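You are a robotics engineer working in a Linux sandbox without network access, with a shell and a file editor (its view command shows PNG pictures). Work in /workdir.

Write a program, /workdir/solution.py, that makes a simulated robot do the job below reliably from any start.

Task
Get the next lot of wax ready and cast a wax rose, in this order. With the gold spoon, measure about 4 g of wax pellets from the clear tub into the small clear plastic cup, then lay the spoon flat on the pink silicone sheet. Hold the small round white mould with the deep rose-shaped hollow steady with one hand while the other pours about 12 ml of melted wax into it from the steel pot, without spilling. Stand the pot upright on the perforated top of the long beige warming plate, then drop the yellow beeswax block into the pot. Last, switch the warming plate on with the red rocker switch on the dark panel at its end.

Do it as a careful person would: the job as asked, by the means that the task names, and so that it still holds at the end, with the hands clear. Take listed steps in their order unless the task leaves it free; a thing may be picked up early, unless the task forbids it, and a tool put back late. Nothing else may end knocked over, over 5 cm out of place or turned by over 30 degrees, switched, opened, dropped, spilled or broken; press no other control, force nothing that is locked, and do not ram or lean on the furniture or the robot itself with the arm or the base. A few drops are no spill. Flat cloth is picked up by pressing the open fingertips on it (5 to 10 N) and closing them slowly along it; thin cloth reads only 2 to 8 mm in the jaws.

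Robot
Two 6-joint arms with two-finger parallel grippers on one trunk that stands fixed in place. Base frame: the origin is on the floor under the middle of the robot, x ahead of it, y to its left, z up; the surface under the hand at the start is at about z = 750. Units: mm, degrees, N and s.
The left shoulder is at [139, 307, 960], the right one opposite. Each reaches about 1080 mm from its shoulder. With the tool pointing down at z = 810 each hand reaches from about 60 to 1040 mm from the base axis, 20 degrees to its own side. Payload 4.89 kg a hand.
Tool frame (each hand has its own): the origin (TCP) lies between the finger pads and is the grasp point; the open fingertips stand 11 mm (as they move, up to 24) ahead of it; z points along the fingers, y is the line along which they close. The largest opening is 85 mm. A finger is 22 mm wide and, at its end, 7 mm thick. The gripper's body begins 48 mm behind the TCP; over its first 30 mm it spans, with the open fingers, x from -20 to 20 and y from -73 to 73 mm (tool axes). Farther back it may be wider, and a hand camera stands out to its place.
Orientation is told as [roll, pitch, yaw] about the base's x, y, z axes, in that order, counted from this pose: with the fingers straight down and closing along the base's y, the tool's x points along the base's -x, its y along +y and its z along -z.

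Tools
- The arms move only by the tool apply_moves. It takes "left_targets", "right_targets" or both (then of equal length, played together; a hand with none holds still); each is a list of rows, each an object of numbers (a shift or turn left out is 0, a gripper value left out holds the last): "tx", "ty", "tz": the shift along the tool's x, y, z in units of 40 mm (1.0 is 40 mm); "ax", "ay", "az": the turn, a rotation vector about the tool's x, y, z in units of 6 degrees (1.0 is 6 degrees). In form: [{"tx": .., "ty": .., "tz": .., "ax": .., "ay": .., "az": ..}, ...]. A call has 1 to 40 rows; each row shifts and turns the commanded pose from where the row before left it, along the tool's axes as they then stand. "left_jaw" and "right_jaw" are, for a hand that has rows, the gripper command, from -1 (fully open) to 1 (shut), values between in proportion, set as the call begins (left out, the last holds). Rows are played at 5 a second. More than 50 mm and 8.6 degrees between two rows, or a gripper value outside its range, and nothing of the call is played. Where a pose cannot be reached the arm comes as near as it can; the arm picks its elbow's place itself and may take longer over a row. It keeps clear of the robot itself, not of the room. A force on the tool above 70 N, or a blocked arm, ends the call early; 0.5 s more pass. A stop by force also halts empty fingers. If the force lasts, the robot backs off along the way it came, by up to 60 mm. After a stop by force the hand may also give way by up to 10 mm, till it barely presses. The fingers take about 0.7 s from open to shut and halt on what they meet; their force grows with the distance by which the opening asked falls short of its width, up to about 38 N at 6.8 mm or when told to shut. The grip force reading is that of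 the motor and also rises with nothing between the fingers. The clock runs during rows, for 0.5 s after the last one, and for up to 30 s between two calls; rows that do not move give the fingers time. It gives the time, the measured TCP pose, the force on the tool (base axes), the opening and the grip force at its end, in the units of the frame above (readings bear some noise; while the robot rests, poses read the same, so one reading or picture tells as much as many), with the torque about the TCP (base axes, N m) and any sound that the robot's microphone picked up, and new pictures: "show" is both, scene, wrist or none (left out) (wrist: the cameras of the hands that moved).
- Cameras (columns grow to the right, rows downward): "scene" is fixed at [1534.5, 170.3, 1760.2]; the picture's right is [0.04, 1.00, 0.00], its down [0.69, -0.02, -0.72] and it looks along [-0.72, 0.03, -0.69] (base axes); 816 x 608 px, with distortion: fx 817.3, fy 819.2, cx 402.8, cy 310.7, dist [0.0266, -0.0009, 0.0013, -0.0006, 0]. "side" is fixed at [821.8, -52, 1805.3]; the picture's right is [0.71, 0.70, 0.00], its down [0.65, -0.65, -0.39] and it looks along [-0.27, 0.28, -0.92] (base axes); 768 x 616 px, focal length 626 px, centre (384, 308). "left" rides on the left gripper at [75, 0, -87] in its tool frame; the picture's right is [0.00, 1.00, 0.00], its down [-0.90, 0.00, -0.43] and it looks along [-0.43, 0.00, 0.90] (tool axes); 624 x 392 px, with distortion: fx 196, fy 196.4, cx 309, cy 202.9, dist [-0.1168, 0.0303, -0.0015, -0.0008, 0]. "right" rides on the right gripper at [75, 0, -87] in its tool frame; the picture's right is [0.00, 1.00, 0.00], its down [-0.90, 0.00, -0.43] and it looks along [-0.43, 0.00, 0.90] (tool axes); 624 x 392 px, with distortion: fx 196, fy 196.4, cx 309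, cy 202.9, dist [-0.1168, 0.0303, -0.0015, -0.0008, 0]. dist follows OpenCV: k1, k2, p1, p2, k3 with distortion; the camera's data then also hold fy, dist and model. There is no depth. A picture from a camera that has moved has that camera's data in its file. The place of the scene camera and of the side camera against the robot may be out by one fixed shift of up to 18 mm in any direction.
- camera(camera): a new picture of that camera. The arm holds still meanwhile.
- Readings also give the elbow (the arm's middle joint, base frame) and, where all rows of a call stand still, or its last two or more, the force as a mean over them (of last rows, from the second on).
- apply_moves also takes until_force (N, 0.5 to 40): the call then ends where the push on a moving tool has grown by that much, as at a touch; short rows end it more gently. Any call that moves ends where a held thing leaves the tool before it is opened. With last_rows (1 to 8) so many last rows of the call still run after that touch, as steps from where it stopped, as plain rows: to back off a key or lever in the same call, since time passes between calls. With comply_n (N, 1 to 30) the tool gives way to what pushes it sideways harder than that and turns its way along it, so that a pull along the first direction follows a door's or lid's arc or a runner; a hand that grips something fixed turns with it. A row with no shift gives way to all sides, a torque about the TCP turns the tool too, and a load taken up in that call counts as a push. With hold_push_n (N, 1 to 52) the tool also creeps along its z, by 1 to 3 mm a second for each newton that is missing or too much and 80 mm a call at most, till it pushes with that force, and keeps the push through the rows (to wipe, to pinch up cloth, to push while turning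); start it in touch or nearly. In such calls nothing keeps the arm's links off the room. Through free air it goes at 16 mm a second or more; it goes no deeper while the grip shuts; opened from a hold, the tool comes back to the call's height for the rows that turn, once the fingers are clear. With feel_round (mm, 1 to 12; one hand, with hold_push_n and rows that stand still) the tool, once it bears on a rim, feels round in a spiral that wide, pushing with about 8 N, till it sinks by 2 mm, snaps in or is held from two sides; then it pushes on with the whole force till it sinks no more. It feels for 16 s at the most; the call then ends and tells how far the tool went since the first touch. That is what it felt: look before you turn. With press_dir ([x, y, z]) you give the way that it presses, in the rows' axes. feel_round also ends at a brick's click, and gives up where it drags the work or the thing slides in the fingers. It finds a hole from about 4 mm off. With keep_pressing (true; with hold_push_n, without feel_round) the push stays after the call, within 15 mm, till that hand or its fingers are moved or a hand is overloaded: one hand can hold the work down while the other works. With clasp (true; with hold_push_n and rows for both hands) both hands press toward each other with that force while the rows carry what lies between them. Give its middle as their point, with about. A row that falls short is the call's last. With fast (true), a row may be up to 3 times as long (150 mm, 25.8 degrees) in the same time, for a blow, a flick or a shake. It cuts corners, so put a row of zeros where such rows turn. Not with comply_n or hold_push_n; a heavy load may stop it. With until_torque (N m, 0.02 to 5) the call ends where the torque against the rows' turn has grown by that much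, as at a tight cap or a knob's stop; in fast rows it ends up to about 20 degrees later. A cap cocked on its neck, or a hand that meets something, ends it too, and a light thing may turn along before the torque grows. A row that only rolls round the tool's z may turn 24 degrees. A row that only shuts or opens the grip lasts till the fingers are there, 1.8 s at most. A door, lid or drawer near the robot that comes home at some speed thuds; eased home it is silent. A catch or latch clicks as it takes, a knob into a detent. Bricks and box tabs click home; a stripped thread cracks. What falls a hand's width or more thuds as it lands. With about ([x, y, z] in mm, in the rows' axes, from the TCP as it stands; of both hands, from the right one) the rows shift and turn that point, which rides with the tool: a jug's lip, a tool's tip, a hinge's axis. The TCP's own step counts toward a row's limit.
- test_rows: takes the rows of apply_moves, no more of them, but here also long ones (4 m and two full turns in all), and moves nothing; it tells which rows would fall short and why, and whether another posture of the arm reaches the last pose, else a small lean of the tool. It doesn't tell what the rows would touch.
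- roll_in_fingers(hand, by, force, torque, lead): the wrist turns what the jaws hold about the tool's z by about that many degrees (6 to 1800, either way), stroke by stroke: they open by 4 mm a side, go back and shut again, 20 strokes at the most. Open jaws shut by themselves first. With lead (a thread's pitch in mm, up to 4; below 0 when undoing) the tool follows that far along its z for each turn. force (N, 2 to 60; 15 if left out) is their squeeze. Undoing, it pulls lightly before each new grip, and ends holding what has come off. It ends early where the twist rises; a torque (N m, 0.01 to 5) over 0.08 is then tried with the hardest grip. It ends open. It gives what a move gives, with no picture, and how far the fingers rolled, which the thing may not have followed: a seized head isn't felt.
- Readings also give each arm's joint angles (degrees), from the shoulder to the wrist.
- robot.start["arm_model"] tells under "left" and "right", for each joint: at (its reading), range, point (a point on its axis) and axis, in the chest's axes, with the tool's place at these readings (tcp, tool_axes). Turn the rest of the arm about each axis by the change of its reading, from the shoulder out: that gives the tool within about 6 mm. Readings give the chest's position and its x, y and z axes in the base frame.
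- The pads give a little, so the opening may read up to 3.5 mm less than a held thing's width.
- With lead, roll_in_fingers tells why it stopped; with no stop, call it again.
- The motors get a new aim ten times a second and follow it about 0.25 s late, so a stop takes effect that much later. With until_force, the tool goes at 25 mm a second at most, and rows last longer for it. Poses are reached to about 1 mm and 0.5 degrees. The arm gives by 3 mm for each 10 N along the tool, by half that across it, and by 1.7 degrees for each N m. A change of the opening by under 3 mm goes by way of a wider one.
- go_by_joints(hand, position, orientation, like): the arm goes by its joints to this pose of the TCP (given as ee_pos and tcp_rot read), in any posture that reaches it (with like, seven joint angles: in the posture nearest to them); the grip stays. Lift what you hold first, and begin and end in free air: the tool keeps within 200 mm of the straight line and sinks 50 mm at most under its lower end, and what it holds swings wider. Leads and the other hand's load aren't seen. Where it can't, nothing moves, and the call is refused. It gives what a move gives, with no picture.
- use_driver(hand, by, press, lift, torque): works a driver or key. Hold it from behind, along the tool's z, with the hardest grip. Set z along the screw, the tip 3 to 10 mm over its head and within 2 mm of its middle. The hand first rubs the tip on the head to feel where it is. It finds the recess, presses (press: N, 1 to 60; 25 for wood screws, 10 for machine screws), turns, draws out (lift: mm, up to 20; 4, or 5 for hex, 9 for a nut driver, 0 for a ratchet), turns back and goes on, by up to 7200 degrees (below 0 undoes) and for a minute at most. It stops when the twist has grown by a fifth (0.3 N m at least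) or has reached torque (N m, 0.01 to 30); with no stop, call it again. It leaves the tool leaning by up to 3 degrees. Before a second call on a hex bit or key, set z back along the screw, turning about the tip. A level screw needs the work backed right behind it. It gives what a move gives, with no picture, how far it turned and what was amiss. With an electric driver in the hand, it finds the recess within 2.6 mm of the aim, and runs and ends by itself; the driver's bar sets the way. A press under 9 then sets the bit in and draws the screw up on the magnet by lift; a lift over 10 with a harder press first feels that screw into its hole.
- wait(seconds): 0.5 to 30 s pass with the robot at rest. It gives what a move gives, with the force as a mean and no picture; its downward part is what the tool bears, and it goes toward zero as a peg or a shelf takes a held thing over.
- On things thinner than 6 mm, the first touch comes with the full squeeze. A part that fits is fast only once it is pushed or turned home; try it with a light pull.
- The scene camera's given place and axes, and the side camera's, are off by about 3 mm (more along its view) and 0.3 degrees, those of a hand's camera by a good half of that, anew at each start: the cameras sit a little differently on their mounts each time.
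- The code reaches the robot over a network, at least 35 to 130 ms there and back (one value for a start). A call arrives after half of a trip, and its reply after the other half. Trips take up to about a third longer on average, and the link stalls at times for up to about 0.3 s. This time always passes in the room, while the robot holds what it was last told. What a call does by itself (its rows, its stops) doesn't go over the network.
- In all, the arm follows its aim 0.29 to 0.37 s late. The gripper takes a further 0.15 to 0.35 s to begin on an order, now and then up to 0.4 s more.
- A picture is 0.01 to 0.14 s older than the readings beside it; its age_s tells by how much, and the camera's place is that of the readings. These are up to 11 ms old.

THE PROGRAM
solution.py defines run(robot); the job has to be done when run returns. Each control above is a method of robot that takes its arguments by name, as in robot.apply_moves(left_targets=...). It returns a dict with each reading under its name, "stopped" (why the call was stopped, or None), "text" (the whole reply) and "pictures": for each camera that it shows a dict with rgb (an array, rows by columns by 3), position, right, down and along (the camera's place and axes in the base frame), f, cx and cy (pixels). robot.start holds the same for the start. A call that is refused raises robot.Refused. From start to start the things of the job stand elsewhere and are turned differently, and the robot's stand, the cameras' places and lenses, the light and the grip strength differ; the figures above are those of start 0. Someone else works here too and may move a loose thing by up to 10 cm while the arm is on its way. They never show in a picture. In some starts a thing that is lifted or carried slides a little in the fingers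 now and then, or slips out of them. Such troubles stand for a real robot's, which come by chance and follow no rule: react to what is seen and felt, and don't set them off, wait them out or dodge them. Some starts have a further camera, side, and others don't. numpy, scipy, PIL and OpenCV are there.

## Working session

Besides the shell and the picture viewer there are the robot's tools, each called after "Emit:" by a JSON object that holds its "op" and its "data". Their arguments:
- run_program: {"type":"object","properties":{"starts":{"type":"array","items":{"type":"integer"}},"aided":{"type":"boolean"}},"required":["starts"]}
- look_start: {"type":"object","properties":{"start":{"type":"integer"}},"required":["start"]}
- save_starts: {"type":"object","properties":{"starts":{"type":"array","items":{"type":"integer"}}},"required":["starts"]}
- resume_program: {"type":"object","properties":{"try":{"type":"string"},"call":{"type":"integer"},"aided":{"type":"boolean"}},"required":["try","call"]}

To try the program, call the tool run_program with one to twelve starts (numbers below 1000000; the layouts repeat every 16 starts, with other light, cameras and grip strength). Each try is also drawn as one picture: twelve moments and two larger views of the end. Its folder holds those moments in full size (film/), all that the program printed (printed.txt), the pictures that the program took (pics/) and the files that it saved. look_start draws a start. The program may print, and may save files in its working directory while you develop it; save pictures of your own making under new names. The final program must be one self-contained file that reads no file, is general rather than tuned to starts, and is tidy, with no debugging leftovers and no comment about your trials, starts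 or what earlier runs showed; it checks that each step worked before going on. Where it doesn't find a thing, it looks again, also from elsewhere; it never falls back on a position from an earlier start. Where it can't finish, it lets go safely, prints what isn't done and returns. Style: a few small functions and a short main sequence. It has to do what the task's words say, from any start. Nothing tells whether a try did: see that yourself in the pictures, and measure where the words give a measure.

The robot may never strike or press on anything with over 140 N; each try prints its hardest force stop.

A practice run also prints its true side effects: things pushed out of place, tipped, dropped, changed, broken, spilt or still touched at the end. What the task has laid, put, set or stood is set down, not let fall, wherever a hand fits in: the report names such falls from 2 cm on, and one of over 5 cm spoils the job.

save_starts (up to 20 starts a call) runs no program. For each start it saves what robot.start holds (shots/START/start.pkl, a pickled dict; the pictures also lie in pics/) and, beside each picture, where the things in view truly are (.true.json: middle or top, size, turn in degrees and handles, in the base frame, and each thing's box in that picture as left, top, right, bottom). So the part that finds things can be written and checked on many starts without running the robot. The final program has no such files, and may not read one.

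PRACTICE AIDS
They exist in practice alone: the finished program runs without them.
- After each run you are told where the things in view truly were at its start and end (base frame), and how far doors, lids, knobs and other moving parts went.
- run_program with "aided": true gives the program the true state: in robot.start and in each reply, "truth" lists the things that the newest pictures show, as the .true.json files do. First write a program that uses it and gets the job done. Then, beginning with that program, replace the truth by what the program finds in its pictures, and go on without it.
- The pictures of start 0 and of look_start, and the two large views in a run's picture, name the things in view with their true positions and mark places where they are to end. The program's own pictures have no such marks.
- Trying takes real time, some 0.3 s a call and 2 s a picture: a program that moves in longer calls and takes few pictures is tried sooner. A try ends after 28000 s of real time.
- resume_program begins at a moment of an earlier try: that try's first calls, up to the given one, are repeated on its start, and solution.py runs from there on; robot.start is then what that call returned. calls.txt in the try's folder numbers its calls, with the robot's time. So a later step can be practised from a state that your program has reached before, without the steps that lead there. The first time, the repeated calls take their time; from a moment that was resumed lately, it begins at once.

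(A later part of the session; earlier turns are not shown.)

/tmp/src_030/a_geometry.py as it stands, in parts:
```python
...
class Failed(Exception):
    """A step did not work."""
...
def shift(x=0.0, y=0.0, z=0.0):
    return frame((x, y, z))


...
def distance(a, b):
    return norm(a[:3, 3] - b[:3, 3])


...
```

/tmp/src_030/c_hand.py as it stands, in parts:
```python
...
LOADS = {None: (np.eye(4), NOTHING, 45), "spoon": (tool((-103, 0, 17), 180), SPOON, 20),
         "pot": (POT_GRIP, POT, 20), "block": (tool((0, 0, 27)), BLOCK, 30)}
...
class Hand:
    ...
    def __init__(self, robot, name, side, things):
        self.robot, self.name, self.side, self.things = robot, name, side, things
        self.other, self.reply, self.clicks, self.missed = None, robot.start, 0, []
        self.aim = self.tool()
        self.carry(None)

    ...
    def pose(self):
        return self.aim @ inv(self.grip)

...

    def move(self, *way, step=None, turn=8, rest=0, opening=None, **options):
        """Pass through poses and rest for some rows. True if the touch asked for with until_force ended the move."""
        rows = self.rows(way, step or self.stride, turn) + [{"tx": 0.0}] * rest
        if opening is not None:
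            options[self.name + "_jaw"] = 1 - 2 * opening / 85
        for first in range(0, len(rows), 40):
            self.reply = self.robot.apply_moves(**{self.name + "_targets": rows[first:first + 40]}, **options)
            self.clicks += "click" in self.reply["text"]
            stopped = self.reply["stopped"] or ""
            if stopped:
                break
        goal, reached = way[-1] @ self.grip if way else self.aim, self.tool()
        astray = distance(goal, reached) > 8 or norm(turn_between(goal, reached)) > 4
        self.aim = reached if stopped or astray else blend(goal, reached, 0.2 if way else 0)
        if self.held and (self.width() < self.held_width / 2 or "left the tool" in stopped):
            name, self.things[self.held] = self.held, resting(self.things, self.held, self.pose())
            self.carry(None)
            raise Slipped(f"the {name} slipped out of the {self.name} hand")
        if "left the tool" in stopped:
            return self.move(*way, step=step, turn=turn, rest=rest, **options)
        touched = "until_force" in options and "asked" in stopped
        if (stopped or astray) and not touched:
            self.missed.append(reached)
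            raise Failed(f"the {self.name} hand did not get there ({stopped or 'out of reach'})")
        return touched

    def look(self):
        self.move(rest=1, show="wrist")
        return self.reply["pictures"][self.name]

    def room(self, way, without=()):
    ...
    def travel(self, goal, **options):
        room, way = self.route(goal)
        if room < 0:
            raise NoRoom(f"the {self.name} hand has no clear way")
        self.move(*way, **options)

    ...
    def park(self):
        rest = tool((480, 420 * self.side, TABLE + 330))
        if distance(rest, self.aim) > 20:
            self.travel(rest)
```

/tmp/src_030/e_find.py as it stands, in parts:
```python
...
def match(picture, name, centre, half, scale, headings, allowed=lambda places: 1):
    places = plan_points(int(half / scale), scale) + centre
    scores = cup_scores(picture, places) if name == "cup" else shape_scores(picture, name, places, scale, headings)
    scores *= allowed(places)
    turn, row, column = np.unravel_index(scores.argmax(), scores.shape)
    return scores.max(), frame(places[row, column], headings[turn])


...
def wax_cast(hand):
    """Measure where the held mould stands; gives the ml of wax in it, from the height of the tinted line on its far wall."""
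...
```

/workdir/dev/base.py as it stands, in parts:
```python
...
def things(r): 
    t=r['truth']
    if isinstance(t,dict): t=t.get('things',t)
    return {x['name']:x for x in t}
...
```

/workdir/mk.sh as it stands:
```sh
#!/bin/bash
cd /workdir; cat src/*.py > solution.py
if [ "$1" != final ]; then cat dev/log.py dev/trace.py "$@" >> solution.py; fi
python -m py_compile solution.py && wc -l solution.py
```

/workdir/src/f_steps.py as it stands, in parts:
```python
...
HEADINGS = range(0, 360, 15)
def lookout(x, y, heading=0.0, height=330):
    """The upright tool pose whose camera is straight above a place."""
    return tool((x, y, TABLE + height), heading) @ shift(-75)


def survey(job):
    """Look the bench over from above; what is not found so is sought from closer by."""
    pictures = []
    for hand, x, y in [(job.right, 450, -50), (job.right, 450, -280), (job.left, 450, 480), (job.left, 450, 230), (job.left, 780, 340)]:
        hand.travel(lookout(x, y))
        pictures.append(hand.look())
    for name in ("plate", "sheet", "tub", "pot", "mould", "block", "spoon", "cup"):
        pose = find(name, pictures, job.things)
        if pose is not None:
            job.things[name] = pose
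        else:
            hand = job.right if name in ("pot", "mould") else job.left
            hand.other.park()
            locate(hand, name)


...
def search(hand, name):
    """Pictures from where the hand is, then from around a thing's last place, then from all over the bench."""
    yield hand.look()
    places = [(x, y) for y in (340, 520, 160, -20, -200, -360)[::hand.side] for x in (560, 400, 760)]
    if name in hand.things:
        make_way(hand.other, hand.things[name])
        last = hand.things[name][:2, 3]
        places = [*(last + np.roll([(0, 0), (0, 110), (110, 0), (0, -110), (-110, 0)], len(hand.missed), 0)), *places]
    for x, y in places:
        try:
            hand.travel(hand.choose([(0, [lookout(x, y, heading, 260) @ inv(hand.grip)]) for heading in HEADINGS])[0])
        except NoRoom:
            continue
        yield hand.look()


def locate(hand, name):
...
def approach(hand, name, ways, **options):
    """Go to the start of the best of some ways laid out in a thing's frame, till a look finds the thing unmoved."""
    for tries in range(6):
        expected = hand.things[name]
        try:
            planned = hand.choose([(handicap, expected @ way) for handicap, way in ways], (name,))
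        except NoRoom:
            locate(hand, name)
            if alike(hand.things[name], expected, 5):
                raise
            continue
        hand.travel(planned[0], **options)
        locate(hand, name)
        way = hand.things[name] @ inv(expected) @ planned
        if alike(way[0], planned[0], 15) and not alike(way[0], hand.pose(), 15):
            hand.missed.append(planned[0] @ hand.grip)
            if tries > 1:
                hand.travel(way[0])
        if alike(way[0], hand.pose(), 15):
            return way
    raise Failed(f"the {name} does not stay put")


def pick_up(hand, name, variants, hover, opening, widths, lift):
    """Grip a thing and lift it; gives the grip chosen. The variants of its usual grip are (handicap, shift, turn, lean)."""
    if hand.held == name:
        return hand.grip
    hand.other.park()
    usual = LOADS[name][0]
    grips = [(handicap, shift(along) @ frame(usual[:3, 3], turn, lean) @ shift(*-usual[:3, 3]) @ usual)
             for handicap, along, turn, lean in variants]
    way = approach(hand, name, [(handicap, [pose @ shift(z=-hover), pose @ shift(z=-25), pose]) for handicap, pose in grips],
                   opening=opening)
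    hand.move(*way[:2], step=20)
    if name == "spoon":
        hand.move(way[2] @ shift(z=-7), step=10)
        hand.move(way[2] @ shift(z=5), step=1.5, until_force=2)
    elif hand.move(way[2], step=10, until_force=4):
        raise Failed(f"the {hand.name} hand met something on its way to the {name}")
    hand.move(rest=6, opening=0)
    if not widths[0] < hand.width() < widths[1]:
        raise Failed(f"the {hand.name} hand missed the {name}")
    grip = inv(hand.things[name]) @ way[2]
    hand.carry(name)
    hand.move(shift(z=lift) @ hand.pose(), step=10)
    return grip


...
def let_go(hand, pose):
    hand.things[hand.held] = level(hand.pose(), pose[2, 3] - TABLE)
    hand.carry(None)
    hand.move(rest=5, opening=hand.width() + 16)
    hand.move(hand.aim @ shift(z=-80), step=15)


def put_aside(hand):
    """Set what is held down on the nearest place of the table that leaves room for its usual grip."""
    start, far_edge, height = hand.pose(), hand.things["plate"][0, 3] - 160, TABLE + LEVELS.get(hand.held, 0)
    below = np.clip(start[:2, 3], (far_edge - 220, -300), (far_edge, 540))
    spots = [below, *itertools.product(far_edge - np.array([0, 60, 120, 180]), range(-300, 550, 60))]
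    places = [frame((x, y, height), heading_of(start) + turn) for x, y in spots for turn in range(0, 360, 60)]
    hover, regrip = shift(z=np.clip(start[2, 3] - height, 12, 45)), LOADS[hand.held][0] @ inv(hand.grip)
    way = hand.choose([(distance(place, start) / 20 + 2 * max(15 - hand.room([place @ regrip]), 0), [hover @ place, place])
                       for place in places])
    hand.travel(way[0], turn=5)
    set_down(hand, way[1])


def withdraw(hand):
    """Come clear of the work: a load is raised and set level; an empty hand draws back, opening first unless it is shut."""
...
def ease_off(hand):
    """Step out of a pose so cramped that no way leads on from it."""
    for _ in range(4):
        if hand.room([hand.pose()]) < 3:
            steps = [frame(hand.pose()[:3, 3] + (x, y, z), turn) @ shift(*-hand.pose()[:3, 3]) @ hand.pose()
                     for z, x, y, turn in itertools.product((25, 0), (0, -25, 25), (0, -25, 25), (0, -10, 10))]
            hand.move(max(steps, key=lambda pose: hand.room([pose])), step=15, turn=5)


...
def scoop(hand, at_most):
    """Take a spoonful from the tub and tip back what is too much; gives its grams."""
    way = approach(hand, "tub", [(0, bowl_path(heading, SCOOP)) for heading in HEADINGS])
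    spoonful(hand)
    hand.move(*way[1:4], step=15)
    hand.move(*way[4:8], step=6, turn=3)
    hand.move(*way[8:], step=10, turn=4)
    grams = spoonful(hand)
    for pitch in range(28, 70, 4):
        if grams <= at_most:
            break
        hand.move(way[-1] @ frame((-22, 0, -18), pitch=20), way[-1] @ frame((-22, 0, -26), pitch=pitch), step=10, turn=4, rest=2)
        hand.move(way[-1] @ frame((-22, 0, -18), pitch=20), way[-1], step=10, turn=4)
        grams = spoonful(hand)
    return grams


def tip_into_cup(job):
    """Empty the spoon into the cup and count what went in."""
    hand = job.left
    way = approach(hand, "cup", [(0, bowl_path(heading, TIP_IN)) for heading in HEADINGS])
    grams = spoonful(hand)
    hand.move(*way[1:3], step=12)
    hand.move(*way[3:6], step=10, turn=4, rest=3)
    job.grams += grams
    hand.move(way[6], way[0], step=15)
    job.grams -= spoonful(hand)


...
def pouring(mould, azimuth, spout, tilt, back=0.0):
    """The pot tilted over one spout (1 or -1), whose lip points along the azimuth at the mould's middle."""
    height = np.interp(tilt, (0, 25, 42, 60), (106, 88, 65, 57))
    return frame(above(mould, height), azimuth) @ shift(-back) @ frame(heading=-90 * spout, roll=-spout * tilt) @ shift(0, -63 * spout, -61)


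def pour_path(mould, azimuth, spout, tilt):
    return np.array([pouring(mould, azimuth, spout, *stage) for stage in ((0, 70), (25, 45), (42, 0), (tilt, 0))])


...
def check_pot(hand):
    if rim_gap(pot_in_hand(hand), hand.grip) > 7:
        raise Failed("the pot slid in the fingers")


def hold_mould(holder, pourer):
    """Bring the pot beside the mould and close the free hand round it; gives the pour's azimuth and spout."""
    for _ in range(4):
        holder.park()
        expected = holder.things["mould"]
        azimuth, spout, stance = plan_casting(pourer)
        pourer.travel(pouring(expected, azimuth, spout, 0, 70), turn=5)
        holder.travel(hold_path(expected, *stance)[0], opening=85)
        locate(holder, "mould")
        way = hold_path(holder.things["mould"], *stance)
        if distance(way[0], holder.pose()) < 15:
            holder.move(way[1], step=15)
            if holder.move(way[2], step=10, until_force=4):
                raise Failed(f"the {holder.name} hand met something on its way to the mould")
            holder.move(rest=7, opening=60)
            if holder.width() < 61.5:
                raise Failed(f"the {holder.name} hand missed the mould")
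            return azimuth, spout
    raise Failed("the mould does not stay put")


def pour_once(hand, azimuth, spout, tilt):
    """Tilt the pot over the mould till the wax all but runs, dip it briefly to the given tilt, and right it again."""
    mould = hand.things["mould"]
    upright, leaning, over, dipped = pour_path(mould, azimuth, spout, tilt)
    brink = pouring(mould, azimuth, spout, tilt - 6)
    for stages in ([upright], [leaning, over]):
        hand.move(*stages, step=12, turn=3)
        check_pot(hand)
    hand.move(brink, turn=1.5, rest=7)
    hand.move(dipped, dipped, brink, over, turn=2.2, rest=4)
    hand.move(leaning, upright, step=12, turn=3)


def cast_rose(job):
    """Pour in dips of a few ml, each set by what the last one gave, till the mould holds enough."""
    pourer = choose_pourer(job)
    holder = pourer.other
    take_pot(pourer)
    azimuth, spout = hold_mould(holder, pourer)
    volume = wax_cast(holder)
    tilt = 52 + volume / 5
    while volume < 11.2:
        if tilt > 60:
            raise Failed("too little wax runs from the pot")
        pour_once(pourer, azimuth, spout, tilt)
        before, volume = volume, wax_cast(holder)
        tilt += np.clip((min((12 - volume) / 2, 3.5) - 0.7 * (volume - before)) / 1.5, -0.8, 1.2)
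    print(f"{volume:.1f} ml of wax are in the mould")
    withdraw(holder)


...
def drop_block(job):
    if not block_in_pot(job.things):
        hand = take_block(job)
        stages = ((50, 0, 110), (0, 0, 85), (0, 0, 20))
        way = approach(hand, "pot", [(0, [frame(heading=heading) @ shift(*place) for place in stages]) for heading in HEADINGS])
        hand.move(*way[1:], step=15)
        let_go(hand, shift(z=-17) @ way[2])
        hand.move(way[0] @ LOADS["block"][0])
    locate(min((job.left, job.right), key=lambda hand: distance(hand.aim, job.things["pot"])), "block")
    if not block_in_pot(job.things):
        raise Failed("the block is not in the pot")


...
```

```bash
cd /workdir && python - <<'E'
import glob,re,numpy as np,collections
D=collections.defaultdict(list)
for f in glob.glob('runs/02[59]*/log.txt')+glob.glob('runs/03*/log.txt'):
    prev=None
    for l in open(f):
        m=re.match(r'(\d+) ([\d.]+) (\S+) (\w) (\d+) (\[.*?\]) (\[.*?\])',l)
        if not m: continue
        cur=(m[3],m[4],np.array(eval(m[6])),np.array(eval(m[7])))
        if prev and cur[0].endswith('look') and not prev[0].endswith('look') and prev[1]==cur[1]:
            D['/'.join(prev[0].split('/')[-2:])].append((np.linalg.norm(cur[2]-prev[2]),abs((cur[3]-prev[3]+180)%360-180).max()))
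        prev=cur
for k,v in D.items(): print(k,len(v),'mm',np.percentile(np.array(v)[:,0],[50,95,100]).round(1),'deg',np.percentile(np.array(v)[:,1],[50,95,100]).round(1))
# pour model
R=[]
for f in sorted(glob.glob('runs/02[259]*/log.txt')+glob.glob('runs/03*/log.txt')+[f for f in glob.glob('runs/021*/log.txt') if f.split('start')[1][:2] not in('66','70','74')]):
    seq=[];tilt=None;t=0
    for l in open(f):
        m=re.match(r'(\d+) ([\d.]+) ',l)
        if m: t=float(m[2])
        if l.startswith('>> pour_once'): tilt=float(l.split()[-1])
        if l.startswith('>> wax_cast') and tilt and t<630: seq.append((tilt,float(l.split()[2]))); tilt=None
    if len(seq)>3: R.append(np.array(seq))
from scipy.optimize import least_squares
def sim(p,t0,tilts):
    V=0;o=[]
    for t in tilts: V+=p[0]*np.logaddexp(0,(p[1]*(t-t0)-V)/p[2])*p[2]; o.append(V)
    return np.array(o)
r=least_squares(lambda p:np.concatenate([sim(p,p[3+i],s[:,0])-s[:,1] for i,s in enumerate(R)]),[.5,3,1]+[51]*len(R))
p=r.x; print(len(R),p[:3],p[3:].min(),p[3:].max(),r.fun.std())
rng=np.random.default_rng(0)
for start,share,cap,lo,hi in((52,.5,3.5,-.8,1.2),(53,.5,3.5,-.8,1.2),(53,.7,3.5,-.8,1.2),(53.2,.7,4,-.6,1.4),(53.2,.8,4,-.6,1.4),(53.4,.75,4,-.5,1.4),(53.4,.9,4,-.5,1.4)):
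    N=[];F=[]
    for k in range(3000):
        t0=rng.choice(p[3:])+rng.normal()*.2; V=v=0; t=start; n=0
        while v<11.2 and n<15:
            V+=p[0]*np.logaddexp(0,(p[1]*(t+rng.normal()*.22-t0)-V)/p[2])*p[2]; b,v=v,V+rng.normal()*.3; n+=1
            t+=np.clip((min((12-v)*share,cap)-.7*(v-b))/1.5,lo,hi)
        N.append(n);F.append(V)
    print(start,share,cap,'n',np.mean(N).round(1),np.percentile(N,95),'V',np.percentile(F,[1,10,50,90,99]).round(1))
E
```

```text
travel/travel 81 mm [0.2 0.4 0.8] deg [0.  0.1 0.1]
take_spoon/pick_up 12 mm [0.2 0.5 0.7] deg [0.  0.1 0.1]
one_scoop/scoop 2 mm [0.2 0.2 0.2] deg [0. 0. 0.]
one_scoop/tip_into_cup 2 mm [0.3 0.3 0.3] deg [0.1 0.1 0.1]
set_down/let_go 22 mm [0.2 0.5 0.7] deg [0.  0.1 0.1]
survey/travel 90 mm [0.2 0.4 0.5] deg [0.  0.1 0.1]
approach/travel 177 mm [0.1 0.4 0.8] deg [0.  0.1 0.5]
measure_pellets/scoop 41 mm [0.1 0.4 0.6] deg [0.1 0.1 0.2]
measure_pellets/tip_into_cup 36 mm [0.2 0.6 1.1] deg [0.1 0.1 0.2]
take_pot/pick_up 30 mm [0.2 0.6 0.6] deg [0.1 0.2 0.3]
hold_mould/travel 65 mm [0.2 0.5 0.6] deg [0.1 0.2 0.5]
hold_mould/hold_mould 9 mm [0.  0.1 0.1] deg [0.  0.1 0.1]
cast_rose/pour_once 228 mm [0.1 0.5 0.9] deg [0.  0.2 0.3]
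stand_pot/travel 10 mm [0.2 0.3 0.3] deg [0.  0.1 0.1]
search/travel 208 mm [0.2 0.4 0.8] deg [0.1 0.1 0.5]
works/drop_block 9 mm [0.3 0.6 0.6] deg [0.1 0.1 0.1]
works/withdraw 11 mm [0.  0.1 0.1] deg [0. 0. 0.]
cast_rose/hold_mould 10 mm [0.  0.1 0.1] deg [0. 0. 0.]
cast_twice/hold_mould 4 mm [0.  0.1 0.1] deg [0. 0. 0.]
30 [0.86279442 3.96165924 4.3149167 ] 51.94335742690539 53.75990430317555 0.7254607477103954
52 0.5 3.5 n 6.2 7.0 V [10.8 11.2 11.6 12.2 12.6]
53 0.5 3.5 n 5.5 6.049999999999727 V [10.8 11.2 11.7 12.2 12.6]
53 0.7 3.5 n 4.8 6.0 V [10.9 11.2 11.8 12.4 13. ]
53.2 0.7 4 n 4.4 5.0 V [10.8 11.2 11.8 12.5 13.1]
53.2 0.8 4 n 4.2 5.0 V [10.8 11.3 11.9 12.6 13.3]
53.4 0.75 4 n 4.1 5.0 V [10.8 11.3 11.9 12.6 13.2]
53.4 0.9 4 n 3.9 5.0 V [10.9 11.3 12.  12.8 13.5]
```

```bash
cd /workdir && python - <<'E'
def edit(p,pairs):
    s=open(p).read()
    for a,b in pairs:
        assert s.count(a)==1,(s.count(a),a)
        s=s.replace(a,b)
    open(p,'w').write(s)
edit('src/c_hand.py',[
("self.other, self.reply, self.clicks, self.missed = None, robot.start, 0, []",
 "self.other, self.reply, self.picture, self.clicks, self.missed = None, robot.start, None, 0, []"),
('''    def move(self, *way, step=None, turn=8, rest=0, opening=None, **options):
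        """Pass through poses and rest for some rows. True if the touch asked for with until_force ended the move."""
        rows = self.rows(way, step or self.stride, turn) + [{"tx": 0.0}] * rest
        if opening is not None:
            options[self.name + "_jaw"] = 1 - 2 * opening / 85
''','''    def move(self, *way, step=None, turn=8, rest=0, opening=None, look=False, **options):
        """Pass through poses, rest for some rows, and look. True if the touch asked for with until_force ended the move."""
        rows = self.rows(way, step or self.stride, turn) + [{"tx": 0.0}] * max(rest, look)
        if opening is not None:
            options[self.name + "_jaw"] = 1 - 2 * opening / 85
        if look:
            options["show"] = "wrist"
'''),
('''            self.clicks += "click" in self.reply["text"]
''','''            self.picture, self.other.picture = self.reply["pictures"].get(self.name) if look else None, None
            self.clicks += "click" in self.reply["text"]
'''),
("return self.move(*way, step=step, turn=turn, rest=rest, **options)","return self.move(*way, step=step, turn=turn, rest=rest, look=look, **options)"),
('''        self.move(rest=1, show="wrist")
        return self.reply["pictures"][self.name]
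''','''        """The picture that the robot's last move ended with, or else a new one."""
        if self.picture is None:
            self.move(look=True)
        return self.picture
'''),
])
edit('src/f_steps.py',[
("hand.travel(lookout(x, y))","hand.travel(lookout(x, y), look=True)"),
("for heading in HEADINGS])[0])\n        except NoRoom","for heading in HEADINGS])[0], look=True)\n        except NoRoom"),
("hand.travel(planned[0], **options)","hand.travel(planned[0], look=True, **options)"),
("hand.move(shift(z=lift) @ hand.pose(), step=10)","hand.move(shift(z=lift) @ hand.pose(), step=10, look=True)"),
("hand.move(hand.aim @ shift(z=-80), step=15)","hand.move(hand.aim @ shift(z=-80), step=15, look=True)"),
("hand.move(*way[8:], step=10, turn=4)","hand.move(*way[8:], step=10, turn=4, look=True)"),
("pitch=20), way[-1], step=10, turn=4)","pitch=20), way[-1], step=10, turn=4, look=True)"),
("hand.move(way[6], way[0], step=15)","hand.move(way[6], way[0], step=15, look=True)"),
('''    for _ in range(4):
        holder.park()
''','''    unmoved = False
    for _ in range(4):
        holder.park()
'''),
('''[0], opening=85)
        locate(holder, "mould")
''','''[0], opening=85, look=True)
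        if not unmoved:
            locate(holder, "mould")
        unmoved = distance(holder.things["mould"], expected) < 15
'''),
("holder.move(rest=7, opening=60)","holder.move(rest=8, opening=60, look=True)"),
('''    """Tilt the pot over the mould till the wax all but runs, dip it briefly to the given tilt, and right it again."""
    mould = hand.things["mould"]
    upright, leaning, over, dipped = pour_path(mould, azimuth, spout, tilt)
    brink = pouring(mould, azimuth, spout, tilt - 6)
    for stages in ([upright], [leaning, over]):
        hand.move(*stages, step=12, turn=3)
        check_pot(hand)
''','''    """Tilt the pot over the mould till the wax all but runs, dip it briefly to the given tilt, and draw it back."""
    mould = hand.things["mould"]
    _, leaning, over, dipped = pour_path(mould, azimuth, spout, tilt)
    brink = pouring(mould, azimuth, spout, tilt - 6)
    check_pot(hand)
    hand.move(leaning, over, step=12, turn=3, look=True)
    check_pot(hand)
'''),
("    hand.move(leaning, upright, step=12, turn=3)\n","    hand.move(leaning, step=12, turn=3)\n"),
('''    tilt = 52 + volume / 5
    while volume < 11.2:
        if tilt > 60:
            raise Failed("too little wax runs from the pot")
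        pour_once(pourer, azimuth, spout, tilt)
        before, volume = volume, wax_cast(holder)
        tilt += np.clip((min((12 - volume) / 2, 3.5) - 0.7 * (volume - before)) / 1.5, -0.8, 1.2)
    print(f"{volume:.1f} ml of wax are in the mould")
    withdraw(holder)
''','''    tilt = 53.2 + volume / 10
    while volume < 11.2 and tilt < 60:
        pour_once(pourer, azimuth, spout, tilt)
        before, volume = volume, wax_cast(holder)
        tilt += np.clip((min(0.7 * (12 - volume), 4) - 0.7 * (volume - before)) / 1.5, -0.6, 1.4)
    if volume < 10:
        raise Failed("too little wax runs from the pot")
    print(f"{volume:.1f} ml of wax are in the mould")
    pourer.move(pouring(pourer.things["mould"], azimuth, spout, 0, 70), step=12, turn=3)
    withdraw(holder)
'''),
("hand.travel(way[0], turn=5)\n    check_pot(hand)","hand.travel(way[0], turn=5, look=True)\n    check_pot(hand)"),
("hand.move(way[0] @ LOADS[\"block\"][0])","hand.move(way[0] @ LOADS[\"block\"][0], look=True)"),
])
E
./mk.sh && bash dry.sh | grep None
```

```text
1219 solution.py
0 None t 315 cpu 5.0 spare 9 room 30 survey ['right', 40, 1, (np.int64(85), 62), 33, 22]
2 None t 298 cpu 5.2 spare 10 room 22 drop_block/take_block/pick ['left', 350, -1, (np.int64(290), 62), 43, 24]
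4 None t 342 cpu 5.3 spare 12 room 30 survey ['left', 190, 1, (np.int64(250), 62), 25, 24]
6 None t 344 cpu 5.9 spare 10 room 19 stand_pot ['right', 20, 1, (np.int64(65), 62), 63, 21]
8 None t 322 cpu 8.1 spare 6 room 13 stand_pot ['right', 20, 1, (np.int64(65), 62), 67, 23]
10 None t 315 cpu 6.5 spare 13 room 21 stand_pot ['right', 20, 1, (np.int64(65), 62), 29, 20]
12 None t 301 cpu 5.6 spare 16 room 30 survey ['right', 20, 1, (np.int64(65), 62), 41, 23]
14 None t 328 cpu 7.1 spare 8 room 16 stand_pot ['right', 20, 1, (np.int64(80), 62), 32, 5]
1 None t 321 cpu 5.5 spare 11 room 30 survey ['right', 110, -1, (np.int64(65), 62), 16, 9]
3 None t 326 cpu 6.0 spare 13 room 30 switch_on/approach ['left', 190, 1, (np.int64(250), 62), 32, 26]
5 None t 292 cpu 7.3 spare 16 room 19 stand_pot ['left', 320, -1, (np.int64(275), 62), 32, 23]
7 None t 350 cpu 5.2 spare 7 room 27 stand_pot ['left', 190, 1, (np.int64(250), 62), 29, 14]
9 None t 316 cpu 7.7 spare 7 room 30 switch_on/approach ['left', 190, 1, (np.int64(250), 62), 26, 11]
11 None t 315 cpu 7.4 spare 10 room 28 stand_pot ['left', 190, 1, (np.int64(250), 62), 43, 20]
13 None t 323 cpu 6.2 spare 14 room 30 survey ['right', 0, 1, (np.int64(45), 62), 34, 23]
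15 None t 293 cpu 5.9 spare 16 room 30 survey ['right', 0, 1, (np.int64(45), 62), 35, 23]
```

```bash
cd /workdir && cat > dev/exp12.py <<'E'

_withdraw=withdraw
def withdraw(hand):
    if sys._getframe(1).f_code.co_name=='cast_rose': print('upright re-read %.1f at %.0f s'%(wax_cast(hand),hand.reply['time_s']))
    _withdraw(hand)
E
./mk.sh dev/exp12.py
```

```text
1224 solution.py
```

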